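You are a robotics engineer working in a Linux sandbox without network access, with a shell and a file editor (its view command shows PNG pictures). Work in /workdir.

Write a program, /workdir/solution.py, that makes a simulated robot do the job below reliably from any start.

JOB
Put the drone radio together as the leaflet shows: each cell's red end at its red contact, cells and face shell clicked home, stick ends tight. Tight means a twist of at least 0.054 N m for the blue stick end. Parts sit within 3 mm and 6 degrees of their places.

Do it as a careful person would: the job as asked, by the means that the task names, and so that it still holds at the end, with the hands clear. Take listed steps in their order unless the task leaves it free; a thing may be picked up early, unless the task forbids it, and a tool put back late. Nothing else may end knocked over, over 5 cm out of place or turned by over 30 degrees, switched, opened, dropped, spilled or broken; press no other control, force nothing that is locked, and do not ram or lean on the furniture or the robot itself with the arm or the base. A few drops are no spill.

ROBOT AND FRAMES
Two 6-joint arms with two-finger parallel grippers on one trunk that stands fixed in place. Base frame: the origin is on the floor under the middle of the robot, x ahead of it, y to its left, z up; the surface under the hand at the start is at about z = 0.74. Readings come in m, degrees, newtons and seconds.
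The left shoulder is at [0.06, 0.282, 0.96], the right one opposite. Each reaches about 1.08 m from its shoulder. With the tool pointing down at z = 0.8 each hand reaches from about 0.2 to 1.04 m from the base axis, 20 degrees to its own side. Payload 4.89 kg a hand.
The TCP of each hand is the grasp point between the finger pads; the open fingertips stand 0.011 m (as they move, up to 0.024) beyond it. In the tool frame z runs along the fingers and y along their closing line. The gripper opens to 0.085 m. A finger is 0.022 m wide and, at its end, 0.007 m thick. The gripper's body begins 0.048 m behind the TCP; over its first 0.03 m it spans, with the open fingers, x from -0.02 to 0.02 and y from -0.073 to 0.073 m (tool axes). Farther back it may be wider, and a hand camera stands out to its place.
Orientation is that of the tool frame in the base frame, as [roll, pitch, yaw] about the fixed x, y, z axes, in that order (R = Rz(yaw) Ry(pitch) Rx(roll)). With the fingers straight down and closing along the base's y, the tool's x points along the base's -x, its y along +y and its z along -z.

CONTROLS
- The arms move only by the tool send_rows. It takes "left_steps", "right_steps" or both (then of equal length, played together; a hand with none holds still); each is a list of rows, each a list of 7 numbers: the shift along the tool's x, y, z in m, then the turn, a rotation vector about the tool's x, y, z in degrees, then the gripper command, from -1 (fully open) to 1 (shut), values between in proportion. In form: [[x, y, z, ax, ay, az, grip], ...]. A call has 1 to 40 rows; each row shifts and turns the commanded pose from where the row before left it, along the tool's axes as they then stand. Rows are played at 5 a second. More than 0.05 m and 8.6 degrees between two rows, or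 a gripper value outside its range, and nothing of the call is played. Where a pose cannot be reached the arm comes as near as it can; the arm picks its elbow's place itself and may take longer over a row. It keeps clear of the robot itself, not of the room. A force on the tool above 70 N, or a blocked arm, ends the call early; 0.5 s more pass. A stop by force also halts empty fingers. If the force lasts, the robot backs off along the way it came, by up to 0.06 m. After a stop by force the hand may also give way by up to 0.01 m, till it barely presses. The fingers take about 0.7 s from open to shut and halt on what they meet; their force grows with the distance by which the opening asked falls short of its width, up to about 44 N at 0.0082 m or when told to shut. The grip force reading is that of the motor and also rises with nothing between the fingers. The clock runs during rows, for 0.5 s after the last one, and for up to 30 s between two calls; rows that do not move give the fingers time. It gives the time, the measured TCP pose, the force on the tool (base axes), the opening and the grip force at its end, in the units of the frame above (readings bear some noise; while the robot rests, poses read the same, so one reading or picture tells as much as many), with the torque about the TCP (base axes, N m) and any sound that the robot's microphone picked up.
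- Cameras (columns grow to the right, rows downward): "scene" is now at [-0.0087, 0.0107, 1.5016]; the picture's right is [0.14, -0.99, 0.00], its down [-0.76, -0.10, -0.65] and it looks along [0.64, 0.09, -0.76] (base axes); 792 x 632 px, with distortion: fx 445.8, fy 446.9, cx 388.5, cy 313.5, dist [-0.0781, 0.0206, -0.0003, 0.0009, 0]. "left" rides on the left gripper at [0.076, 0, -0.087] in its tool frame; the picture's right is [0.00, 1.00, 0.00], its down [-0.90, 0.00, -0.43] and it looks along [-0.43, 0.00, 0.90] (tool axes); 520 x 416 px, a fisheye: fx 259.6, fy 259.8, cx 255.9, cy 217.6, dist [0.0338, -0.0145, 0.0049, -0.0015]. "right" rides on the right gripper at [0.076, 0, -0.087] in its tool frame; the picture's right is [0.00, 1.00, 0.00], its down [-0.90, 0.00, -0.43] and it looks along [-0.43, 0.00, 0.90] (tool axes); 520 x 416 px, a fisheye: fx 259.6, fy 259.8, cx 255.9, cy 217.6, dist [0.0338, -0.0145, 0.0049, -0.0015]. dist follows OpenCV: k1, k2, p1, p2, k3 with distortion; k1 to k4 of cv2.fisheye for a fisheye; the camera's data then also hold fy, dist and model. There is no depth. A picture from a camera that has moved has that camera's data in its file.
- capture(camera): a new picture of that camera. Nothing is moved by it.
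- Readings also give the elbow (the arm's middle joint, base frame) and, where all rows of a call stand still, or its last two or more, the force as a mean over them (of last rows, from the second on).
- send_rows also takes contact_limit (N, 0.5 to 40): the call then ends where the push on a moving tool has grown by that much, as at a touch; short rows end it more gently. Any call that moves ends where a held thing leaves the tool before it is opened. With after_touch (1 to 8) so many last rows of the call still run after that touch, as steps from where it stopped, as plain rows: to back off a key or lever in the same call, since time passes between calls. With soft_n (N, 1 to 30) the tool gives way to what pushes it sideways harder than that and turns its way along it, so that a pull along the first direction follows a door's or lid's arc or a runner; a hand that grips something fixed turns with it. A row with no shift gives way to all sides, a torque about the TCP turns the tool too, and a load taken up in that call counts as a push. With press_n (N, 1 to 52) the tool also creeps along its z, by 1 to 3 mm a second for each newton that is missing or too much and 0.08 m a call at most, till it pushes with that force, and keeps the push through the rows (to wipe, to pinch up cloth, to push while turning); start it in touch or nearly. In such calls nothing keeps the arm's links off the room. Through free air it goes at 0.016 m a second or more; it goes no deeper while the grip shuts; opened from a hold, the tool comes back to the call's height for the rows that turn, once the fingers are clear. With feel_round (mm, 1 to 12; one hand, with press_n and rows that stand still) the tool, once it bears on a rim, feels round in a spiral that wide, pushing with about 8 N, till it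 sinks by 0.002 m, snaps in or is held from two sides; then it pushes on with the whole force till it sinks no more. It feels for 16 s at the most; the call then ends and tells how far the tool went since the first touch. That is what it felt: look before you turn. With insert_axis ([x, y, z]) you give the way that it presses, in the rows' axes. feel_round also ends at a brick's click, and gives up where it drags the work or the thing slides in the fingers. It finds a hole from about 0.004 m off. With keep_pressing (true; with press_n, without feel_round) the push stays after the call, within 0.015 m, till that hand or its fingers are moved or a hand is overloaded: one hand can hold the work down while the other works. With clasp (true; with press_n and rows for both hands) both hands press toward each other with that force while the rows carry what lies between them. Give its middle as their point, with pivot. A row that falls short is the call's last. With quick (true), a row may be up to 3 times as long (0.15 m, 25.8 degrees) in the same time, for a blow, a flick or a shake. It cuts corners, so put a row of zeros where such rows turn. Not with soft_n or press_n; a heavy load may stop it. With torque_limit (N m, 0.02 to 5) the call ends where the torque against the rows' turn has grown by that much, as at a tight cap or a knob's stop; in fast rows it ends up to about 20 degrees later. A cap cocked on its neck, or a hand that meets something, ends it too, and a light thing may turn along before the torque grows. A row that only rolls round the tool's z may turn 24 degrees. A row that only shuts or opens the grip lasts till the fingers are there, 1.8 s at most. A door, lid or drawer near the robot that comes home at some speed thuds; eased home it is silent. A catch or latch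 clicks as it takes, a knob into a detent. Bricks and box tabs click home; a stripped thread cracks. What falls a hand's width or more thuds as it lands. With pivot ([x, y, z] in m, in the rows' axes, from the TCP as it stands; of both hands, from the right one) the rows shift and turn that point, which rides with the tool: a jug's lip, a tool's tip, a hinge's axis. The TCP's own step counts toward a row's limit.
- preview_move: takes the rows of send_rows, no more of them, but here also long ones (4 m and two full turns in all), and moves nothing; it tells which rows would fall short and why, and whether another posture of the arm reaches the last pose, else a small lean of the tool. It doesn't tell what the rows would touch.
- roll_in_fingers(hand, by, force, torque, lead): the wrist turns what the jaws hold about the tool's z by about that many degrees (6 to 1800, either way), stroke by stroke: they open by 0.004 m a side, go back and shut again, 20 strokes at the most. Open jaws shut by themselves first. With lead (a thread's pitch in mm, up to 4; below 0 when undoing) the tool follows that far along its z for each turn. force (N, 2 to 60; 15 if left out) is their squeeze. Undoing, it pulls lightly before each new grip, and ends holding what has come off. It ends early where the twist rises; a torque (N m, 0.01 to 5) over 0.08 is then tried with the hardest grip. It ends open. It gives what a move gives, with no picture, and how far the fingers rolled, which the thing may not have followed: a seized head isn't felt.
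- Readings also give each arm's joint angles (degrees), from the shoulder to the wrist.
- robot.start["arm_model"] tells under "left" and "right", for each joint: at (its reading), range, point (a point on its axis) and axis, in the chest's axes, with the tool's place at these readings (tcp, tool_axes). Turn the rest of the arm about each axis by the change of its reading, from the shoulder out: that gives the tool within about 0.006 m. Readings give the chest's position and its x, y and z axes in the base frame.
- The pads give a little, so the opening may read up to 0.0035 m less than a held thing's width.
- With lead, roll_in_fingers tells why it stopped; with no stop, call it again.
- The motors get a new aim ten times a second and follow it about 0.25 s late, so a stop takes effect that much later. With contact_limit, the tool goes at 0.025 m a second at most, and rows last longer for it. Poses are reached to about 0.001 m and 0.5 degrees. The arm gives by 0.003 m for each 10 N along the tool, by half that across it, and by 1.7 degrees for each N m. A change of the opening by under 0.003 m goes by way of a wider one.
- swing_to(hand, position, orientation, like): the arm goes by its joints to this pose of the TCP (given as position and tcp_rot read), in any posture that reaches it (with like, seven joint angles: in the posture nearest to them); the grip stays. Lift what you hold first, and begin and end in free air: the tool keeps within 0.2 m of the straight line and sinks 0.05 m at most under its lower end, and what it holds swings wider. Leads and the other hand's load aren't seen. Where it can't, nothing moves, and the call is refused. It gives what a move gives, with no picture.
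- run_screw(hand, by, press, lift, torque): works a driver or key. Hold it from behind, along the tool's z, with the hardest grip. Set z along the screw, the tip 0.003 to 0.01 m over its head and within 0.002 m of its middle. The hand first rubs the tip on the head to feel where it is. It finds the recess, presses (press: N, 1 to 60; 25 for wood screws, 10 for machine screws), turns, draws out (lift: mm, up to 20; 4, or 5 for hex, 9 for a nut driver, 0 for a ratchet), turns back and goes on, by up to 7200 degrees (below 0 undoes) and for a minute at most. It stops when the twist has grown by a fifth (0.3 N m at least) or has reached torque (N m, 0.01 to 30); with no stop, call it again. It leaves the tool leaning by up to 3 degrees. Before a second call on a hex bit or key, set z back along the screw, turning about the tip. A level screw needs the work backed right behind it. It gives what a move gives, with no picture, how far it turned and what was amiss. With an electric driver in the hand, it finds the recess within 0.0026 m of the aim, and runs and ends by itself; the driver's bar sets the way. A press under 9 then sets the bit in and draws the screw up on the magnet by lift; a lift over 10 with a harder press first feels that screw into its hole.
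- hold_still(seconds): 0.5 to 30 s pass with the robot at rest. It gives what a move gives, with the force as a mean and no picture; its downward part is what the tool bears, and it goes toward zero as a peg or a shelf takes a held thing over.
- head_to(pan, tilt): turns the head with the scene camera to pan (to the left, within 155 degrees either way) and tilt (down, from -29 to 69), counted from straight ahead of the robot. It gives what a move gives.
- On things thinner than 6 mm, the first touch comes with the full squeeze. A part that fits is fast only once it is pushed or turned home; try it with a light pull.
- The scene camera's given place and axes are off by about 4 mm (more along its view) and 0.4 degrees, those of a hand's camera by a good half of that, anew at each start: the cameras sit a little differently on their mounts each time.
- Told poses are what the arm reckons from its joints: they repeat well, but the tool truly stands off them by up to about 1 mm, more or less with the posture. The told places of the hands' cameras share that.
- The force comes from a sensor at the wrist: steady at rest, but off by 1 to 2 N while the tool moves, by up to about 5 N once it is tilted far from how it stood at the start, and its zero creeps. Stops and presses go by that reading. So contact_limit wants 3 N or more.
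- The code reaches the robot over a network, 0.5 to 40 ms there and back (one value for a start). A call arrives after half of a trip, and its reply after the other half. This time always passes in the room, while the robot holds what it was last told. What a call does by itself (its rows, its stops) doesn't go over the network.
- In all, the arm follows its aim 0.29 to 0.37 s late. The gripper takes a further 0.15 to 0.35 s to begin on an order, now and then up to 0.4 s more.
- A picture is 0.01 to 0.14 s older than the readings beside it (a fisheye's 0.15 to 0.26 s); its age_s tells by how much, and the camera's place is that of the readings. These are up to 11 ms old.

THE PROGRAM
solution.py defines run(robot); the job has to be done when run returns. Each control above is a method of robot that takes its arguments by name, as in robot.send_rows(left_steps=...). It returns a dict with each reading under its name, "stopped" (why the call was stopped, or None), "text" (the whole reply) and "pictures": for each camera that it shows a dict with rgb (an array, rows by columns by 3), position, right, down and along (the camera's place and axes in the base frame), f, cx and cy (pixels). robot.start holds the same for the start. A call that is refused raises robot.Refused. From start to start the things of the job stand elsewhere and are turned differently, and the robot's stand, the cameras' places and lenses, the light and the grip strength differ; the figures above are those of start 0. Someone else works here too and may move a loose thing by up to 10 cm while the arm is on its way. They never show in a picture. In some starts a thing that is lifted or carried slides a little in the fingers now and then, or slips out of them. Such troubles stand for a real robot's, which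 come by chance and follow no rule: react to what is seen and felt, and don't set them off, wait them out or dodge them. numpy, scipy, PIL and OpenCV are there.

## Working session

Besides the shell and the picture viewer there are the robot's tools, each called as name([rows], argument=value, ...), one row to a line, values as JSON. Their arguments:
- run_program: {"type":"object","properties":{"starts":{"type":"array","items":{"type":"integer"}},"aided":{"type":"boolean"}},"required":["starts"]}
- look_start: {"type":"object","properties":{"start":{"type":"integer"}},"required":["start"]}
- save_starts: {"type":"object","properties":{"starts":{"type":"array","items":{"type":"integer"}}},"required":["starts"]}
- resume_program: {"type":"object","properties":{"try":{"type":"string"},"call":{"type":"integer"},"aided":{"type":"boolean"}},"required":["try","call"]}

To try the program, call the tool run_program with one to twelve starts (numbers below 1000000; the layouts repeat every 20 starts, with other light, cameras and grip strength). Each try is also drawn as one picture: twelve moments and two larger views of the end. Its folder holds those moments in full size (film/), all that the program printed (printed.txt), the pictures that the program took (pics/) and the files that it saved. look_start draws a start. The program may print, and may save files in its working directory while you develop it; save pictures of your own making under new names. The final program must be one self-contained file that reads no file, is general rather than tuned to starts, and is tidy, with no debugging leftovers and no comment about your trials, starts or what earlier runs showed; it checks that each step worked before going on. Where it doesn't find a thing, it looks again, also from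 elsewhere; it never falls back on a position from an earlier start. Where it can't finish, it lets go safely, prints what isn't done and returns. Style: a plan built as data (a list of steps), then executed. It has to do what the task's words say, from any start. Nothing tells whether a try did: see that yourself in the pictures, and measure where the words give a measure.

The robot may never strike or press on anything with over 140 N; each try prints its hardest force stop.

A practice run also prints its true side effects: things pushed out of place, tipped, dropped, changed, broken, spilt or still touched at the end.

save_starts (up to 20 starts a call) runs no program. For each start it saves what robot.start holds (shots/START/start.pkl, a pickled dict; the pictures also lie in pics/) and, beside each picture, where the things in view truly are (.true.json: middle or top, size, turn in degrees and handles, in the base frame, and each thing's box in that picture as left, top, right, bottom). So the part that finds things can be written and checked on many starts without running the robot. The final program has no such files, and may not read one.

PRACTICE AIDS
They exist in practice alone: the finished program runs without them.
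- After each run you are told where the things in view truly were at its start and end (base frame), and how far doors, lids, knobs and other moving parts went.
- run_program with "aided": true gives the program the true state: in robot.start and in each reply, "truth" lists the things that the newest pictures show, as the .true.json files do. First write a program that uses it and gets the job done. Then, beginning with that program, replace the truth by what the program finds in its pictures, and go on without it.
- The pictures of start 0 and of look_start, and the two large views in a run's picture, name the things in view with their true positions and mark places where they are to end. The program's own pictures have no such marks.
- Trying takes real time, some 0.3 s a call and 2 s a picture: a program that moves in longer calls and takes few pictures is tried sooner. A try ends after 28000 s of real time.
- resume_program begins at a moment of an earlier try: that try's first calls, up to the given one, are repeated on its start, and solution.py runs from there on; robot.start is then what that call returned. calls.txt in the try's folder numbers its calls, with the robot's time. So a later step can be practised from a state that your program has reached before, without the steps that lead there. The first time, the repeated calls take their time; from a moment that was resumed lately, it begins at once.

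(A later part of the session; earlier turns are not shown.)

```bash
cd /workdir && cat src/c_vision.py src/d_kinds.py
```

```text
# ---------------------------------------------------------------------------------------------
# Pictures
# ---------------------------------------------------------------------------------------------

WOOD = np.array([172, 147, 115], np.float32)
WORK_AREA = ((0.30, -0.36), (0.93, 0.52))


def camera_pose(picture):
    axes = np.column_stack([picture['right'], picture['down'], picture['along']])
    return frame(picture['position'], Rotation.from_matrix(axes).as_matrix())


@dataclass
class Camera:
    """What is learnt about a camera: the table's hue in it and how it truly sits on its mount."""
    hue: np.ndarray = None
    correction: np.ndarray = field(default_factory=lambda: np.zeros(6))


class View:
    """A picture, balanced on the wood of the table. Blinds are bodies that block the sight."""

    def __init__(self, picture, camera, blinds=()):
        self.camera, self.blinds = camera, list(blinds)
        self.told = camera_pose(picture)
        self.fisheye = picture['model'] == 'fisheye'
        self.focal = np.array([picture['f'], picture['fy']])
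        self.centre = np.array([picture['cx'], picture['cy']])
        self.dist = picture['dist']
        self.image = self._balanced(picture['rgb'].astype(np.float32))

    @property
    def pose(self):
        return nudged(self.told, self.camera.correction, self.told[:3, :3])

    def _balanced(self, rgb):
        smooth = cv2.blur(rgb, (3, 3)) + 1
        if self.camera.hue is None:
            (x0, y0), (x1, y1) = WORK_AREA
            grid = np.mgrid[x0:x1:0.01, y0:y1 - 0.2:0.01, TABLE:TABLE + 1].reshape(3, -1).T
            hues = -np.diff(np.log(self.sample(smooth, self.project(grid)) + 1e-3), axis=-1)
            hues = hues[(hues[:, 1] > 0.16) & (hues[:, 0] > 0) & (hues[:, 0] < 0.32)]
            near = np.linalg.norm(hues[:, None] - hues[::10], axis=-1) < 0.04
            self.camera.hue = np.median(hues[near[:, near.sum(0).argmax()]], axis=0)
        hues = -np.diff(np.log(smooth), axis=-1)
        wood = (np.linalg.norm(hues - self.camera.hue, axis=-1) < 0.07) & (smooth[..., 1] > 50)
        level = np.median(smooth[wood, 1]) if wood.mean() > 0.02 else WOOD[1]
        tint = np.exp([self.camera.hue[0], 0, -self.camera.hue[1]])
        return (rgb * WOOD / (level * tint)).astype(np.float32)

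    def project(self, points, pose=None):
        local = apply(inverse(self.pose if pose is None else pose), points)
        k = self.dist
        if self.fisheye:
            radius = np.hypot(local[..., 0], local[..., 1]) + 1e-12
            theta = np.arctan2(radius, local[..., 2])
            scale = theta * np.polyval([k[3], k[2], k[1], k[0], 1], theta ** 2) / radius
            return local[..., :2] * scale[..., None] * self.focal + self.centre
        x, y = np.moveaxis(local[..., :2] / np.maximum(local[..., 2:], 1e-3), -1, 0)
        square = x * x + y * y
        scale = np.polyval([k[4], k[1], k[0], 1], square)
        bent = [x * scale + 2 * k[2] * x * y + k[3] * (square + 2 * x * x),
                y * scale + 2 * k[3] * x * y + k[2] * (square + 2 * y * y)]
        return np.stack(bent, -1) * self.focal + self.centre

    @staticmethod
    def sample(image, pixels):
        """The image at an array of pixel positions."""
        flat = pixels.reshape(-1, 2).astype(np.float32)
        padded = np.resize(flat, (len(flat) // 256 + 1, 256, 2))
        values = cv2.remap(image, padded, None, cv2.INTER_LINEAR).reshape(-1, 3)
        return values[:len(flat)].reshape(pixels.shape[:-1] + (3,))

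    def sees(self, points):
        """Which of the points are in the picture and not behind a blind."""
        pose, pixels = self.pose, self.project(points)
        rays = unit(points - pose[:3, 3])
        inside = np.all((pixels > 3) & (pixels < np.array(self.image.shape[1::-1]) - 4), axis=-1)
        inside &= rays @ pose[:3, 2] > np.cos(np.radians(59))
        depth = cast(self.blinds, pose[:3, 3], rays[inside])[0]
        inside[inside] = depth > np.linalg.norm(points[inside] - pose[:3, 3], axis=-1)
        return inside

    def shows_table(self, points):
        """At which points the picture has the hue of the bare table."""
        colours = self.sample(cv2.blur(self.image, (3, 3)), self.project(points)) + 1
        off_hue = np.linalg.norm(np.diff(np.log(colours / WOOD), axis=-1), axis=-1)
        return (off_hue < 0.08) & (colours[..., 1] > 60)

    def shades(self, points):
        """For each shade, how surely the picture shows it at each point."""
        red, green, blue = np.moveaxis(self.sample(self.image, self.project(points)) + 5, -1, 0)
        light = (red + green + blue) / 3
        warmth, greenness = (red - blue) / light, (green - np.maximum(red, blue)) / green
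        plain = ramp(np.abs(warmth), 0.3, 0.15) * ramp(greenness, 0.2, 0.1)
        return {RED: ramp((red - np.maximum(green, blue)) / red, 0.3, 0.5) * ramp(red, 50, 80),
                GREEN: ramp(greenness, 0.08, 0.22),
                BLUE: ramp((blue - red) / blue, 0.25, 0.5) * ramp(green / red, 0.9, 1.2),
                BLACK: ramp(light, 95, 70) * np.maximum(plain, ramp(light, 55, 40)),
                GLOSS: ramp(light, 180, 150) * plain * 0.85,
                WHITE: ramp(light, 90, 125) * plain}


# ---------------------------------------------------------------------------------------------
# Finding parts
# ---------------------------------------------------------------------------------------------

def grid_about(centre, counts, step, z):
    """A level grid of points that reaches so many steps from a centre along x and along y."""
    x, y = np.meshgrid(*[c + np.arange(-n, n + 1) * step for c, n in zip(centre, counts)],
                       indexing='ij')
    return np.stack([x, y, np.full_like(x, z)], -1)


def centred(model, rotation, middle):
    """The pose of a model whose middle is at a point."""
    return frame(middle - rotation @ model.middle, rotation)


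def resting(model, rotation, xy, floor=TABLE):
    """The pose of a model whose middle is over xy and whose lowest point is on the floor."""
    return at_height(centred(model, rotation, [*xy[:2], 0]), floor - model.lowest(rotation))


def shades_of(bodies, eye, grid):
    """The shades in which the bodies cover a grid of points, seen from the eye."""
    return SHADE_OF[cast(bodies, eye, unit(grid.reshape(-1, 3) - eye))[1]].reshape(grid.shape[:2])


def likeness(kind, pose, eye, grid, maps):
    """For each shift of a pose, how much more of each shade is where it belongs than elsewhere."""
    shade = shades_of([Body(kind.model, pose)], eye, grid)
    region = cv2.dilate((shade != NONE).astype(np.uint8), np.ones((7, 7), np.uint8)) > 0
    scores = []
    for wanted, seen in maps.items():
        inside, outside = shade == wanted, region & (shade != wanted) & (shade != STEEL)
        weight = inside / max(inside.sum(), 4) - outside / outside.sum()
        scores.append(cv2.matchTemplate(seen, weight.astype(np.float32), cv2.TM_CCORR))
    return np.mean(scores, axis=0)


def spot(kind, view, area, known=(), fallen=False, floor=TABLE):
    """Rough poses, as (score, pose), at which a picture shows a kind of part within an area.

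    The area is searched tile by tile, since a part looks different from each direction.
    """
    eye, step, z = view.pose[:3, 3], kind.grain, floor + kind.level
    low, size = np.array(area[0]), np.subtract(area[1], area[0])
    tiles = np.ceil(size / (kind.tile * (eye[2] - z))).astype(int)
    search = np.ceil(size / tiles / 2 / step).astype(int)
    margin = np.full(2, int((kind.model.radius + 8 * MM) / step))
    attitudes, spots = kind.attitudes + (kind.tumbles if fallen else []), []
    for tile in np.ndindex(*tiles):
        centre = low + (np.array(tile) + 0.5) * size / tiles
        grid = grid_about(centre, margin + search, step, z)
        maps = view.shades(grid)
        if min(maps[shade].sum() for shade in kind.shades) < 4:
            continue
        seen = view.sees(grid.reshape(-1, 3)).reshape(grid.shape[:2])
        explained = shades_of(known, eye, grid)
        maps = {s: (maps[s] * (seen & (explained != s))).astype(np.float32) for s in kind.shades}
        if min(shade_map.sum() for shade_map in maps.values()) < 4:
            continue
        grid = grid_about(centre, margin, step, z)
        poses = [resting(kind.model, attitude, centre, floor) for attitude in attitudes]
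        scores = np.array([likeness(kind, pose, eye, grid, maps) for pose in poses])
        best = scores.max(0)
        peaks = (best >= cv2.dilate(best, np.ones((7, 7), np.uint8))) & (best > 0.2)
        for i, j in np.argwhere(peaks):
            shift = np.array([i - search[0], j - search[1], 0]) * step
            spots.append((best[i, j], shifted(poses[scores[:, i, j].argmax()], shift)))
    return distinct(kind, spots)


def middle_of(kind, pose):
    return apply(pose, kind.model.middle)


def distinct(kind, rated):
    """The best of each cluster of (score, pose) pairs, best first."""
    kept = []
    for score, pose in best_first(rated):
        gaps = [np.linalg.norm(middle_of(kind, pose) - middle_of(kind, p)) for _, p in kept]
        if min(gaps, default=1) > 1.6 * kind.model.half.min():
            kept.append((score, pose))
    return kept


# ---------------------------------------------------------------------------------------------
# Measuring poses
# ---------------------------------------------------------------------------------------------

Edges = namedtuple('Edges', 'points normals found weights finishes')
Fit = namedtuple('Fit', 'pose quality', defaults=(0.0,))
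BLUR_DOUBT = 0.4  # pixels by which blur may swell or shrink all patches of one finish


def trace(view, bodies, others, reach):
    """Finds the bodies' visible edges in a picture, up to reach pixels from where they belong."""
    eye = view.pose[:3, 3]
    points, tangents = [], []
    for model, pose in bodies:
        local_points, local_tangents = model.outline(apply(inverse(pose), eye))
        points.append(apply(pose, local_points))
        tangents.append(local_tangents @ pose[:3, :3].T)
    points, tangents = np.concatenate(points), np.concatenate(tangents)
    sight = points - eye
    distance = np.linalg.norm(sight, axis=1)
    across = unit(np.cross(sight, tangents)) * (distance / view.focal[0])[:, None]
    offsets = np.array([-1.8, -0.3, 0.3, 1.8])
    probes = points + offsets[:, None, None] * across
    depth, finish, owner = (values.reshape(4, -1) for values in cast(
        list(bodies) + list(others), eye, unit(probes.reshape(-1, 3) - eye)))
    lead, second = np.minimum(finish[1], finish[2]), np.maximum(finish[1], finish[2])
    usable = (SHADE_OF[lead] != SHADE_OF[second]) & EDGE_MIX[lead].any(axis=1)
    usable &= (finish[0] == finish[1]) & (finish[2] == finish[3])
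    usable &= np.minimum(depth[1], depth[2]) > distance - 5 * MM
    usable &= np.any((owner[1:3] >= 0) & (owner[1:3] < len(bodies)), axis=0)
    usable &= np.abs(np.sum(unit(sight) * tangents, axis=1)) < 0.95
    for side in (-3, 3):
        usable[usable] = view.sees((points + side * across)[usable])
    if not usable.any():
        return Edges(np.zeros((0, 3)), np.zeros((0, 2)), np.zeros((0, 2)), np.zeros(0), lead[:0])
    across *= np.where(finish[2] == lead, 1, -1)[:, None]
    points, tangents, across, lead = points[usable], tangents[usable], across[usable], lead[usable]

    pixels = view.project(points)
    along = unit(view.project(points + 0.2 * MM * tangents) - pixels)
    normals = along[:, ::-1] * [1, -1]
    normals *= np.sign(np.sum((view.project(points + across) - pixels) * normals, 1))[:, None]
    steps = np.arange(-reach - 1.5, reach + 1.6, 0.5)
    spots = (pixels[:, None, None] + steps[:, None, None] * normals[:, None, None]
             + np.array([-1, 0, 1])[:, None] * along[:, None, None])
    profile = np.einsum('nsc,nc->ns', view.sample(view.image, spots).mean(2), EDGE_MIX[lead])
    slope = (profile[:, 4:] + profile[:, 3:-1] - profile[:, 1:-3] - profile[:, :-4]) / 3
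    steps = steps[2:-2]
    before, here, after = slope[:, :-2], slope[:, 1:-1], slope[:, 2:]
    merit = here * ((here >= before) & (here > after)) * np.exp(-0.5 * (steps[1:-1] / reach) ** 2)
    pick = np.arange(len(merit)), merit.argmax(1)
    bend = np.maximum(2 * here[pick] - before[pick] - after[pick], 1e-6)
    offset = steps[1:-1][pick[1]] + np.clip(0.25 * (after[pick] - before[pick]) / bend, -0.5, 0.5)
    found = pixels + offset[:, None] * normals
    return Edges(points, normals, found, ramp(merit[pick], 3, 12), lead)


def misses(view, edges, motion=np.eye(4), camera=None):
    """Pixels by which the model's edges, moved by a motion, miss those that were found."""
    pixels = view.project(apply(motion, edges.points), camera)
    return np.sum((pixels - edges.found) * edges.normals, axis=1)


def fit(parts, pose, views, freedom, others=(), axes=np.eye(3), calibrate=None,
        reaches=(7, 7, 5, 4, 3, 2, 2, 2)):
    """Refines the pose of rigidly joined parts until their edges lie on those in the views.

    freedom gives the doubt in the first guess: three shifts (mm) and three turns (degrees) in
    the given axes. With calibrate, the mount of that camera is refined along with the pose.
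    """
    doubt = np.r_[np.array(freedom[:3]) * MM, np.radians(freedom[3:])]
    state = np.zeros(6)
    if calibrate:
        doubt = np.r_[doubt, [3 * MM, 3 * MM, 6 * MM], [np.radians(0.4)] * 3]
        state = np.r_[state, calibrate.correction]
    guess = pose
    for reach in reaches:
        bodies = [Body(model, pose @ place) for model, place in parts]
        traced = [(view, trace(view, bodies, others, reach)) for view in views]

        def errors(trial):
            motion = nudged(guess, trial[:6], axes) @ inverse(pose)
            return np.concatenate([
                misses(view, edges, motion,
                       nudged(view.told, trial[6:], view.told[:3, :3]) if calibrate else None)
                for view, edges in traced])

        strength = np.concatenate([edges.weights for _, edges in traced])
        if len(strength) < 8:
            return Fit(guess)
        error = errors(state)
        jacobian = np.column_stack([(errors(state + 1e-5 * e) - error) / 1e-5
                                    for e in np.eye(len(state))])
        blur = np.eye(len(FINISHES))[np.concatenate([edges.finishes for _, edges in traced])]
        jacobian = np.column_stack([jacobian, blur])
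        prior = np.r_[doubt, np.full(len(FINISHES), BLUR_DOUBT)] ** -2
        change = np.zeros(len(prior))
        for _ in range(5):
            weight = strength / (1 + ((error + jacobian @ change) / (0.25 * reach)) ** 2)
            normal = jacobian.T @ (weight[:, None] * jacobian) + np.diag(prior)
            pull = prior * np.r_[state, np.zeros(len(FINISHES))]
            change = -np.linalg.solve(normal, jacobian.T @ (weight * error) + pull)
        state = state + change[:len(state)]
        pose = nudged(guess, state[:6], axes)
        if calibrate:
            calibrate.correction = state[6:]
    return Fit(pose, np.mean(strength * (np.abs(error + jacobian @ change) < 1)))


class Patch:
    """What a view shows about a place, sampled for comparing with poses of a kind of part."""

    def __init__(self, kind, view, middle, known, margin=12 * MM, coarseness=0.5):
        self.kind, self.eye, self.step = kind, view.pose[:3, 3], kind.grain * coarseness
        count = int((kind.model.radius + margin) / self.step)
        grid = grid_about(middle[:2], (count, count), self.step, middle[2])
        points, self.shape = grid.reshape(-1, 3), grid.shape[:2]
        self.seen, self.maps = view.sees(points), view.shades(points)
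        self.rays = unit(points - self.eye)
        self.depth, self.finish, _ = cast(known, self.eye, self.rays)

    def resemblance(self, pose, fallen=False):
        """The overlap, from 0 to 1, of the part's shades with where a pose puts them.

        A fallen part must also show something that the known bodies do not account for.
        """
        depth, finish, _ = cast([Body(self.kind.model, pose)], self.eye, self.rays)
        own = depth < self.depth
        finish = np.where(own, finish, self.finish)
        away = cv2.distanceTransform((~own).reshape(self.shape).astype(np.uint8), cv2.DIST_L2, 3)
        usable = (away.ravel() * self.step < 10 * MM) & self.seen & (finish != STEEL)
        if np.sum(usable & own) < 0.3 * max(1, np.sum(own & (finish != STEEL))):
            return np.nan
        scores, news, stray, glossy = [], 0, 0, finish == GLOSS
        for shade in self.kind.shades:
            due, shown = SHADE_OF[finish] == shade, self.maps[shade]
            shown = np.where(glossy, np.maximum(shown, self.maps[GLOSS]) * due, shown)
            inside, outside = usable & due & own, usable & ~due & (own | np.isinf(self.depth))
            if inside.sum() * self.step ** 2 > 2 * self.kind.grain ** 2:
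                scores.append(shown[inside].sum() / (inside.sum() + shown[outside].sum()))
                news += self.maps[shade][inside & (SHADE_OF[self.finish] != shade)].sum()
            else:
                stray += shown[outside].sum()
        if not scores:
            return np.nan
        area = np.sum(usable & own)
        credit = ramp(news / area, 0.02, 0.2) / (1 + 10 * stray / area) if fallen else 1
        return credit * np.mean(scores)

# ---------------------------------------------------------------------------------------------
# The kinds of part
# ---------------------------------------------------------------------------------------------

@dataclass(eq=False)
class Kind:
    """A kind of part: how it looks, how it lies and how it is taken."""
    name: str
    model: Model
    shades: tuple           # the shades that tell it from other things
    grain: float            # resolution of the search for it
    tile: float             # width of that search's tiles, over the camera's height
    level: float            # height of its telling features when it rests
    attitudes: list         # the ways in which it normally rests
    tumbles: list           # the other ways in which it may lie after a fall
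    freedom: tuple          # doubt in a pose found by that search, see fit()
    rating: float = 0.0     # the least rating of a true sighting from close by
    spins: tuple = (0,)     # turns about its z that leave it the same
    jaws: tuple = ()        # bearings about its z at which the fingers can close; none if round
    spans: tuple = ()       # its widths between the fingers along its x, y and z, in millimetres
    play: float = 0.0       # by how much more they open to take it
    pinch: float = 0.0      # the place on its z that is pinched ...
    depth: float = 0.0      # ... how far the fingertips reach beyond that ...
    slack: float = 0.0      # ... and by how much they may fall short


def headings(step, lean=0, span=360):
    return [turn('yz', (lean, heading)) for heading in np.arange(0, span, step)]


QUARTERS, ALL_ROUND = (0, 90, 180, 270), tuple(range(0, 360, 15))
ON_TABLE = (10, 10, 0.02, 0.02, 0.02, 6)
IN_FINGERS = (2, 0.5, 2, 0.5, 4, 0.5)
ANYHOW = (8, 8, 8, 15, 15, 15)

BACK = Kind('back shell', BACK_SHELL, (BLACK, GREEN), grain=4 * MM, tile=3, level=7 * MM,
            attitudes=headings(10), tumbles=[], freedom=ON_TABLE)
FACE = Kind('face shell', FACE_SHELL, (WHITE, BLACK), grain=3 * MM, tile=3, level=20 * MM,
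            attitudes=headings(10), tumbles=[], freedom=ON_TABLE, rating=0.4, jaws=QUARTERS,
            spans=(12, 22, 34), play=14 * MM, pinch=28 * MM, depth=6 * MM, slack=3 * MM)
CELLS = Kind('cell', CELL, (GREEN, RED), grain=2 * MM, tile=0.5, level=9 * MM,
             attitudes=headings(15, 90),
             tumbles=headings(45, 60) + headings(45, 120) + headings(360) + headings(360, 180),
             freedom=(8, 8, 4, 10, 10, 10), rating=0.45,
             spans=(18, 18, 65), play=14 * MM, pinch=0, depth=7 * MM, slack=4 * MM)
GIMBALS = Kind('gimbal', GIMBAL, (BLACK, WHITE), grain=1.5 * MM, tile=0.3, level=26 * MM,
               attitudes=headings(15, span=90),
               tumbles=headings(30, 90) + headings(45, 25) + headings(45, 140),
               freedom=ON_TABLE, rating=0.38, spins=QUARTERS, jaws=QUARTERS,
               spans=(40, 40, 45), play=14 * MM, pinch=15 * MM, depth=5.5 * MM, slack=6 * MM)
ENDS = Kind('stick end', STICK_END, (BLUE,), grain=1.5 * MM, tile=0.3, level=10 * MM,
            attitudes=headings(360), tumbles=headings(30, 90) + headings(360, 180),
            freedom=(8, 8, 5, 0.02, 0.02, 0.02), rating=0.55, spins=ALL_ROUND,
            spans=(14, 14, 18), play=12 * MM, pinch=11 * MM, depth=7 * MM, slack=8.5 * MM)

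Part = namedtuple('Part', 'kind pose')


def body_of(part):
    return Body(part.kind.model, part.pose)


def least_resemblance(pose, patches, fallen):
    scores = np.array([patch.resemblance(pose, fallen) for patch in patches])
    return np.nanmin(scores) if np.isfinite(scores).any() else 0.0


def overlap(kind, pose, views, known, fallen=False):
    """The least resemblance over those views that show the part."""
    patches = [Patch(kind, view, middle_of(kind, pose), known) for view in views]
    return least_resemblance(pose, patches, fallen)


def rate(kind, pose, views, known, freedom, axes=np.eye(3), fallen=False):
    """Refines the pose of a part and rates, from 0 to 1, how well the views bear it out."""
    pose, quality = fit([(kind.model, np.eye(4))], pose, views, freedom, known, axes)
    sunk = TABLE - pose[2, 3] - kind.model.lowest(pose[:3, :3])
    return quality * overlap(kind, pose, views, known, fallen) * ramp(sunk, 12 * MM, 5 * MM), pose


def guesses_after_fall(kind, pose, views, known):
    """The likeliest poses, at any height and in any attitude, of what the first view shows."""
    middle = middle_of(kind, pose)
    sight = unit(middle - views[0].pose[:3, 3])
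    patches = [Patch(kind, view, middle, known, 30 * MM, 1) for view in views[:2]]
    merit = functools.partial(least_resemblance, patches=patches, fallen=True)

    def climb(pose, steps):
        """Shifts a pose for as long as its resemblance grows."""
        best = merit(pose)
        for step, shift in itertools.product(steps, (sight, *np.eye(3)[:2])):
            for sign in (1, -1):
                while (trial := merit(shifted(pose, sign * step * shift))) > best:
                    best, pose = trial, shifted(pose, sign * step * shift)
        return best, pose

    rises = np.arange(-4, 42, 4) * MM
    pose = max((shifted(pose, sight * rise / sight[2]) for rise in rises), key=merit)
    poses = [centred(kind.model, rotation, middle_of(kind, pose))
             for rotation in kind.tumbles + kind.attitudes[::3]]
    poses = sorted(poses, key=merit, reverse=True)[:16]
    climbed = best_first(climb(other, (6 * MM, 2 * MM)) for other in poses + [pose])
    return [pose, *poses[:3], *(other for _, other in climbed[:4])]


def sightings(kind, views, area, known, fallen=False, most=4):
    """Where two or more views agree on a kind of part, as (rating, pose), best first."""
    source = {id(pose): (score, pose, view) for view in views
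              for score, pose in spot(kind, view, area, known, fallen)}
    rated = []
    for _, pose in distinct(kind, [found[:2] for found in source.values()])[:most]:
        first, middle = source[id(pose)][2], middle_of(kind, pose)
        rest = [view for view in views if view is not first and view.sees(middle[None])[0]]
        seeing = [first] + sorted(rest, key=lambda view: apart(view.pose, pose))[:2]
        if rest and fallen:
            rated += [rate(kind, guess, seeing, known, ANYHOW, fallen=True)
                      for guess in guesses_after_fall(kind, pose, seeing, known)]
        elif rest:
            rated.append(rate(kind, pose, seeing, known, kind.freedom))
    return unexplained(kind, rated, known)


def unexplained(kind, rated, known):
    """The (rating, pose) pairs, best first, that lie neither in a known body nor in each other."""
    kept = []
    for rating, pose in best_first(rated):
        bodies = [*known, *(Body(kind.model, other) for _, other in kept)]
        if clearance(bodies, middle_of(kind, pose)[None])[0] > 4 * MM:
            kept.append((rating, pose))
    return kept


def hole_first(pose, views):
    """The pose of a stick end, turned end for end if the views show its dark hole at the head."""
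    turned = pose @ frame(2 * STICK_END.middle, turn('x', 180))
    circle = np.array([rotation[:, 0] for rotation in headings(30)])
    evidence = 0
    for view, (foot, sign) in itertools.product(views, ((pose, 1), (turned, -1))):
        squareness = foot[:3, 2] @ unit(foot[:3, 3] - view.pose[:3, 3])
        centre, rim = (view.sample(view.image, view.project(apply(foot, circle * radius)))[:, 2] + 1
                       for radius in (1 * MM, 4.2 * MM))
        evidence += sign * ramp(squareness, 0.45, 0.9) * (0.65 - centre.min() / np.median(rim))
    return turned if evidence < 0 else pose


# ---------------------------------------------------------------------------------------------
# Ways to hold a part
# ---------------------------------------------------------------------------------------------

LEANS = (-30, 60)   # how far the tool can lean near the table, with its camera down and up


def top_of(part, up=UP):
    """The direction of a part that points up when it is mounted; for a cell, that nearest to up."""
    axis = part.pose[:3, 2]
    return unit(up - axis * (axis @ up) + [1e-6, 0, 0]) if part.kind is CELLS else axis


def width_of(held):
    """The width between the fingers of a part whose pose is given in the tool frame."""
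    return held.kind.spans[np.abs(held.pose[1, :3]).argmax()] * MM


def righting(held):
    """The tool's lean for setting a held part down, and the quarter turns that it is then off."""
    top = top_of(held, -UP)
    if abs(top[1]) > 0.7:
        return 0, 2
    tilt = np.degrees(np.arctan2(top[0], -top[2]))
    quarters = next(n for n in (0, 1, -1, 2, -2) if LEANS[0] - 15 <= tilt - 90 * n <= LEANS[1] + 15)
    return np.clip(tilt - 90 * quarters, *LEANS), abs(quarters)


def closing_lines(part):
    """The directions along which the fingers can close on a part as it lies."""
    kind, axes = part.kind, part.pose[:3, :3]
    if not kind.jaws and abs(axes[2, 2]) < np.cos(np.radians(8)):
        lines = [unit(np.cross(UP, axes[:, 2])), axes[:, 2]]
        lines += [-line for line in lines]
    else:
        lines = [axes @ turn('z', angle)[:, 0] for angle in kind.jaws or ALL_ROUND]
    return [line for line in lines if abs(line[2]) < 0.5]


def pinches(part):
    """Poses of the tool that pinch a part, each with the price of being out of the ordinary."""
    kind, pose = part
    for line in closing_lines(part):
        down, top = unit(line * line[2] - UP), top_of(part)
        tilt = np.degrees(np.arctan2(np.cross(top, down) @ line, -down @ top))
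        tilt *= abs(top @ line) < 0.7
        crosswise = kind is CELLS and abs(line @ pose[:3, 2]) < 0.5
        places = (0, 12, -12, 24, -24) if crosswise else (0,)
        for lean in {np.clip(tilt, -30, 30), *([-30, -15, 0, 15, 30] if abs(tilt) > 10 else [])}:
            along = spun(line * lean) @ down
            axes = np.column_stack([np.cross(line, along), line, along])
            held = Part(kind, inverse(frame(rotation=axes)) @ pose)
            width = width_of(held)
            price = abs(wrap(tilt - lean)) / 8 + 8 * righting(held)[1] + width / MM / kind.spans[0]
            for place, aside in itertools.product(places, (0, 4, -4, 8, -8)):
                pinch = frame(apply(pose, UP * (kind.pinch + place * MM)), axes)
                yield (price + (abs(place) + abs(aside)) / 2,
                       pinch @ frame([aside * MM, 0, kind.depth - fingertip_depth(width)]))


def setting(held, seat):
    """The pose of the tool that puts a held part at a seat, with the camera towards the robot."""
    kind, in_tool = held
    if kind is CELLS:
        along, down = in_tool[:3, 2], -top_of(held, -UP)
        axes = np.column_stack([down, np.cross(along, down), along])
        return seat @ inverse(frame(in_tool[:3, 3], axes))
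    tools = [seat @ frame(rotation=turn('z', spin)) @ inverse(in_tool) for spin in kind.spins]
    return min(tools, key=lambda tool: abs(heading_of(tool)))
```

```bash
cd /workdir && cat src/e_hand.py src/z_dev.py; cat so.sh tr.sh rs.sh lg.py
```

```text
# ---------------------------------------------------------------------------------------------
# Hands
# ---------------------------------------------------------------------------------------------

CAMERA_MOUNT = frame((0.0756, 0, -0.0872), turn('zy', (90, -25.46)))
SHOULDERS = {'left': (0.06, 0.42, 0.96), 'right': (0.06, -0.42, 0.96)}   # on the first joint's axis
ARM_OFFSET, WRIST_LENGTH, HAND_LENGTH = 0.1335, 0.1, 0.242
STILL = np.zeros(6)
OPEN = 0.085
REACH = 0.795
WRIST_RANGE = 168
ROW_TURN = 8

Posture = namedtuple('Posture', 'swing twist stretch height')


class Setback(Exception):
    """An attempt at a step went wrong; another may be made."""


def tool_rotation(heading, lean=np.zeros(3)):
    """Fingers down and camera looking along a heading, then leaned by a rotation vector."""
    return spun(lean) @ turn('xyz', (180, 0, 180 + heading))


def lean_of(tool):
    return unit(np.cross(-UP, tool[:3, 2])) * angle_between(-UP, tool[:3, 2])


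def heading_of(tool):
    return bearing(spun(-lean_of(tool)) @ -tool[:3, 0])


class Hand:
    """One arm with its gripper and camera. aim is the commanded pose of the tool."""

    def __init__(self, robot, side):
        self.robot, self.side = robot, side
        self.shoulder = np.array(SHOULDERS[side])
        self.camera = Camera()
        self.calibrated = False
        self.grip = -1.0
        self.held = None    # a part in the fingers, with its pose in the tool frame
        self.lost = None    # a part that has left them, with the pose at which it did
        self.sounds = ''
        self._read(robot.start)
        self.aim = self.pose

    def _read(self, reply):
        side, text = self.side, reply.get('text', '')
        self.pose = frame(reply[side + '_position'], turn('xyz', reply[side + '_tcp_rot']))
        self.gap = reply[side + '_finger_gap']
        self.torque = np.array(reply[side + '_ft_torque'])
        self.stopped = reply.get('stopped') or ('out of reach' if 'out of reach' in text else '')
        self.sounds += ' '.join(line for line in text.splitlines() if line.startswith('heard'))

    def call(self, control, resync=False, **arguments):
        """Uses one of the robot's controls, and notices if the held part is lost meanwhile."""
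        reply = getattr(self.robot, control)(**arguments)
        self._read(reply)
        if resync or self.stopped:
            self.aim = self.pose
        if self.held and ('left the tool' in self.stopped or self.gap < 0.6 * width_of(self.held)):
            self.held, self.lost = None, Part(self.held.kind, self.pose @ self.held.pose)
            raise Setback(f'the {self.lost.kind.name} slipped out of the fingers')
        return reply

    def send(self, rows, **options):
        """Plays rows of shifts and turns. Tells whether they all ran."""
        for first in range(0, len(rows), 40):
            steps = [[*map(float, row), self.grip] for row in rows[first:first + 40]]
            self.call('send_rows', resync='press_n' in options,
                      **{self.side + '_steps': steps}, **options)
            if self.stopped:
                return False
        return True

    def posture(self, tool):
        """How the arm stands at a pose of the tool."""
        wrist = apply(tool, -UP * HAND_LENGTH) - self.shoulder
        offset = np.copysign(ARM_OFFSET, self.shoulder[1])
        skew = np.arcsin(np.clip(offset / np.hypot(*wrist[:2]), -1, 1))
        swing = bearing(wrist) + np.degrees(skew)
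        across = turn('z', swing)[:, 1]
        ahead = unit(np.cross(tool[:3, 2], across))
        forearm = wrist - WRIST_LENGTH * ahead + offset * across
        return Posture(swing, angle_between(ahead, -tool[:3, 0]), np.linalg.norm(forearm),
                       self.shoulder[2] + forearm[2] - TABLE)

    def reaches(self, tool):
        posture = self.posture(tool)
        return posture.twist < WRIST_RANGE and posture.stretch < REACH and posture.height > 0.12

    def winding(self, tool):
        """The heading of a pose of the tool, counted from the middle of the wrist's range."""
        swing = self.posture(tool).swing
        return swing + wrap(heading_of(tool) - swing)

    def rows_to(self, goal, step):
        """Rows along a straight line, with the wrist turning the way that its range allows."""
        start = self.aim
        first, last = self.winding(start), self.winding(goal)
        shift, lean = goal[:3, 3] - start[:3, 3], lean_of(goal) - lean_of(start)
        turning = abs(last - first) + np.linalg.norm(lean)
        count = int(max(np.linalg.norm(shift) / step, turning / ROW_TURN)) + 1
        rows = []
        if np.allclose(start, goal, atol=5e-5):
            return rows
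        for part in np.arange(1, count + 1) / count:
            rotation = tool_rotation(first + part * (last - first), lean_of(start) + part * lean)
            change = inverse(self.aim) @ frame(start[:3, 3] + part * shift, rotation)
            spin = Rotation.from_matrix(change[:3, :3]).as_rotvec(degrees=True)
            row = np.r_[np.round(change[:3, 3], 4), np.round(spin, 2)]
            self.aim = self.aim @ frame(row[:3], spun(row[3:]))
            rows.append(row)
        return rows

    def move(self, *goals, step=0.03):
        """Moves through free air, from goal to goal, and comes to rest."""
        rows = [row for goal in goals for row in self.rows_to(goal, step)]
        if not self.send(rows + [STILL] * 4):
            raise Setback(f'the {self.side} arm was stopped: {self.stopped}')
        if np.linalg.norm(self.pose[:3, 3] - goals[-1][:3, 3]) > 6 * MM:
            self.aim = self.pose
            raise Setback(f'the {self.side} arm fell short')

    def feel(self, goal, limit, step=2 * MM):
        """Moves slowly until the push has grown by a limit. Tells whether it got there freely."""
        return self.send(self.rows_to(goal, step) + [STILL] * 2, contact_limit=limit)

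    def travel(self, goal, height, frontier):
        """Goes up, over and down. Beyond the frontier, an x, it only goes straight in and out."""
        goals = [goal]
        turning = abs(self.winding(goal) - self.winding(self.aim))
        turning += angle_between(self.aim[:3, 2], goal[:3, 2])
        if apart(self.aim, goal) > 0.05 or turning > 30:
            first, last = (at_height(pose, max(height, pose[2, 3])) for pose in (self.aim, goal))
            inside = [shifted(end, [min(0, frontier - end[0, 3]), 0, 0]) for end in (first, last)]
            goals = [first, *inside, last, goal]
        elif goal[2, 3] > self.aim[2, 3]:
            goals = [at_height(self.aim, goal[2, 3]), goal]
        self.move(*goals, step=0.025 if self.held else 0.04)

    def overhang(self):
        """How far the fingers, or what they hold, reach below the TCP."""
        if not self.held:
            return fingertip_depth(0)
        model, pose = body_of(self.held)
        return apply(pose, model.middle)[2] + np.abs(pose[2, :3]) @ model.half

    def open(self, gap):
        self.held = None
        self.grip = float(np.clip(1 - 2 * gap / OPEN, -1, 1))
        self.send([STILL])

    def shut(self):
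        self.open(0)

    @property
    def pinching(self):
        return self.grip == 1

    def twist(self, degrees):
        """Turns the tool about its z and tells the torque about the vertical that it then bears."""
        self.send(self.rows_to(self.aim @ frame(rotation=turn('z', degrees)), MM))
        return self.torque[2]

    def look(self):
        """A picture. Its camera's place also tells best where the tool has come to."""
        picture = self.robot.capture(camera=self.side)['pictures'][self.side]
        self.aim = self.pose = camera_pose(picture) @ inverse(CAMERA_MOUNT)
        return View(picture, self.camera, [Body(gripper_model(self.gap), self.pose)])




# ---- development wrapper (not part of the final program) ----
import pickle as _pk, time as _tm, traceback as _tb, sys as _sys, builtins as _bi
def _ps(T):
    return f"{np.round(T[:3,3]*1000,1).tolist()} {np.round(Rotation.from_matrix(T[:3,:3]).as_euler('zyx',degrees=True),1).tolist() if abs(T[2,2])>0.9 else np.round(T[:3,2],3).tolist()}"
class _Rec:
    def __init__(s,robot,out):
        s.r=robot; s.start=robot.start; s.Refused=robot.Refused; s.log=[]; s.out=out
    def __getattr__(s,name):
        def f(**k):
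            if _tm.time()-_T0>3300: raise RuntimeError('dev time limit')
            r=getattr(s.r,name)(**k)
            q={a:b for a,b in r.items()}
            if 'pictures' in q: q['pictures']={c:{**p,'rgb':cv2.imencode('.png',p['rgb'])[1].tobytes()} for c,p in q['pictures'].items()}
            s.log.append((name,k,q)); n=len(s.log)
            fr=_sys._getframe(1); st=[]
            while fr is not None and len(st)<4:
                if fr.f_code.co_name not in('call','send','wrapped','<listcomp>'): st.append(fr.f_code.co_name)
                fr=fr.f_back
            who='<'.join(st[:3])
            if name=='capture':
                tr=[f"{t['name'][-6:]}{np.round(np.array(t['centre'])*1000).astype(int).tolist()}y{t['yaw']:.0f}t{t['tilt']}" for t in r.get('truth') or [] if any(w in t['name'] for w in('shell','lithium','gimbal','stick end'))]
                _bi.print(f"#{n} capture {k['camera']} {who}",file=s.out,flush=True)
                if tr: _bi.print('   T',' '.join(tr).replace(', ',','),file=s.out,flush=True)
            else:
                h=k.get('hand') or ('left' if 'left_steps' in k else 'right' if 'right_steps' in k else getattr(_sys._getframe(1).f_locals.get('self'),'side','left'))
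                known=('time','left_','right_','chest','head pan','left joints allow','right joints allow')
                ex=' | '.join(l for l in r['text'].split('\n') if not l.startswith(known)).replace("the force on the tool changed by as much as was asked; the commanded pose now lies on the row's line, as far along as the tool got",'TOUCH')
                op={a:(len(b) if a.endswith('steps') else b) for a,b in k.items()}
                if h+'_position' in r:
                    _bi.print(f"#{n} t{r['time']:.0f} {who} {name if name!='send_rows' else ''}{list(op.values())} {h[0]} p{np.round(np.array(r[h+'_position'])*1000,1).tolist()} r{r[h+'_tcp_rot']} F{r.get(h+'_mean force') or r[h+'_contact_force']} Tz{r[h+'_ft_torque'][2]} g{r[h+'_finger_gap']*1000:.1f}/{r[h+'_grasp_force']:.0f} {ex}".replace(', ',','),file=s.out,flush=True)
                else: _bi.print(f"#{n} {name} {ex}",file=s.out,flush=True)
            return r
        return f
_run=run
_T0=_tm.time()
_out=None
def dbg(*a): _bi.print('  ',*a,file=_out,flush=True)
def print(*a,**k):
    dbg('!!!',*a)
_fit=fit
def fit(parts,pose,views,*a,**k):
    f=_fit(parts,pose,views,*a,**k); fr=_sys._getframe(1)
    names=[]
    while fr is not None: names.append(fr.f_code.co_name); fr=fr.f_back
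    if 'sightings' not in names and 'spot_radio' not in names and 'weigh_up' not in names:
        nm={id(BACK_SHELL):'back',id(FACE_SHELL):'face',id(CELL):'cell',id(GIMBAL):'gimbal',id(STICK_END):'end'}.get(id(list(parts)[0][0]),'?')
        dbg('fit',names[0],nm,len(views),_ps(f.pose),'d',np.round((f.pose[:3,3]-pose[:3,3])*1000,1).tolist(),'%.1fdeg'%np.degrees(Rotation.from_matrix(pose[:3,:3].T@f.pose[:3,:3]).magnitude()),'q%.2f'%f[1])
    return f
_sightings=sightings
def sightings(kind,views,area,known,fallen=False,most=4):
    r=_sightings(kind,views,area,known,fallen,most)
    dbg('sight',kind.name,len(views),'fallen' if fallen else '',' ; '.join(f"{a:.2f} {np.round(middle_of(kind,p)*1000).astype(int).tolist()} {np.round(p[:3,2],2).tolist() if p[2,2]<0.995 else ''}" for a,p in r[:3]))
    return r
def run(robot):
    global _out
    _out=open('out.txt','w'); rec=_Rec(robot,_out); t=_tm.time()
    try: (globals().get('experiment') or _run)(rec)
    except Exception:
        _tb.print_exc(file=_out); _bi.print('CRASH',_tb.format_exc()[-300:])
    finally:
        dbg('real time',round(_tm.time()-t),'cpu',round(_tm.process_time()))
        st=dict(robot.start); st.pop('pictures',None)
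        _pk.dump((st,rec.log),open('log.pkl','wb'))
_rate=rate
def rate(kind,pose,views,*a,**k):
    r,p=_rate(kind,pose,views,*a,**k); fr=_sys._getframe(1); L=fr.f_locals; who=fr.f_code.co_name
    if who=='is_seated': dbg('>>>',L['step'].name,round(r,2),np.round(L['self'].radio[:3,:3].T@(p-pose)[:3,3]/MM,1),round(angle_between(p[:3,2],pose[:3,2]),1))
    if who=='weigh_up' and (r>1.2*kind.rating or L['down']==L['across']==L['tilt']==0): dbg('held',round(r,2),_ps(inverse(L['hand'].pose)@p@inverse(L['in_tool'])))
    return r,p
_cg=Job.choose_grasp
def wrapped(self,*a):
    b=_cg(self,*a); dbg('grasp',_ps(b.tool),'h%.0f'%heading_of(b.tool),np.round(np.array(b[1:])/MM,1)); return b
Job.choose_grasp=wrapped
_op=Hand.open
def wrapped(self,gap):
    fr=_sys._getframe(1)
    if fr.f_code.co_name=='bears_twist': dbg('twists',round(fr.f_locals['zero'],3),np.round(fr.f_locals['twists'][2:],3))
    _op(self,gap)
Hand.open=wrapped
#!/bin/bash
# so.sh RUN [awk start pattern] [lines]
f=$(ls -d /workdir/runs/$1* | tail -1)/out.txt
grep -v '^   T' $f | grep -v 'capture\|move<travel<go\|move<park' | awk -v p="${2:-.}" '$0~p{f=1} f' | head -${3:-60} | sed 's/<perform//; s/, /,/g' | cut -c1-${4:-200}
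#!/bin/bash
# tr.sh RUN NAMEPATTERN [n]: how the truth of a thing changed, with the setbacks between
f=$(ls -d /workdir/runs/$1* | tail -1)/out.txt
awk -v w="$2" '/^#/{c=$1} /!!!/{sub(/ *!!! /,""); sub(/mount the /,""); print c, substr($0,1,60); next} /^   T/{s=""; for(i=1;i<=NF;i++) if($i ~ w) s=s" "$i; if(s!=p && s!="") {print c s; p=s}}' $f | head -${3:-40}
#!/bin/bash
# rs.sh RUN : short story of each start
for d in /workdir/runs/$1*; do echo "== $(basename $d)"; grep '!!!\|real time\|Error' $d/out.txt | sed 's/   !!! //; s/mount the //; s/tighten the/T/; s/ out of the fingers//; s/\] \[.*/]/; s/, /,/g' | cut -c1-${2:-75} | uniq -c | sed 's/^ *1 //; s/^ *//' | tr '\n' '|'; echo; done
from dv import *
import glob
def loadrun(n):
    d=glob.glob(f'/workdir/runs/{n}*')[-1]
    st,L=pickle.load(open(d+'/log.pkl','rb')); gap={'left':0.085,'right':0.085}; P={}
    for i,(name,k,r) in enumerate(L,1):
        for h in gap: gap[h]=r.get(h+'_finger_gap',gap[h])
        if name=='capture':
            p=dict(r['pictures'][k['camera']]); p['rgb']=cv2.imdecode(np.frombuffer(p['rgb'],np.uint8),1); P[i]=(p,gap.get(k['camera']),k['camera'],r.get('truth'))
    return L,P
def vw(e,cam):
    p,gap,side=e[:3]; v=View(p,cam,[Body(gripper_model(gap),camera_pose(p)@inverse(CAMERA_MOUNT))]); v.tool=camera_pose(p)@inverse(CAMERA_MOUNT); return v
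def sheet(ims,name,cols=2):
    from PIL import Image
    h=max(i.shape[0] for i in ims); w=max(i.shape[1] for i in ims); rows=-(-len(ims)//cols); S=np.zeros((rows*h,cols*w,3),np.uint8)
    for k,i in enumerate(ims): S[k//cols*h:k//cols*h+i.shape[0],k%cols*w:k%cols*w+i.shape[1]]=i
    Image.fromarray(S).save('/workdir/v/'+name+'.png')
I=np.eye(4)
def prep(n,guess,first=8):
    L,P=loadrun(n); ids=sorted(P); cam=Camera(); V={i:vw(P[i],cam) for i in ids if P[i][2]=='left'}
    R=frame((guess[0],guess[1],TABLE),turn('z',guess[2])); C=[V[i] for i in ids[first:first+4]]
    f=fit([(BACK_SHELL,I)],R,C,ON_TABLE,calibrate=cam,reaches=(9,9,7,5,4,3,2,2,2))
    return L,P,V,cam,f.pose
```

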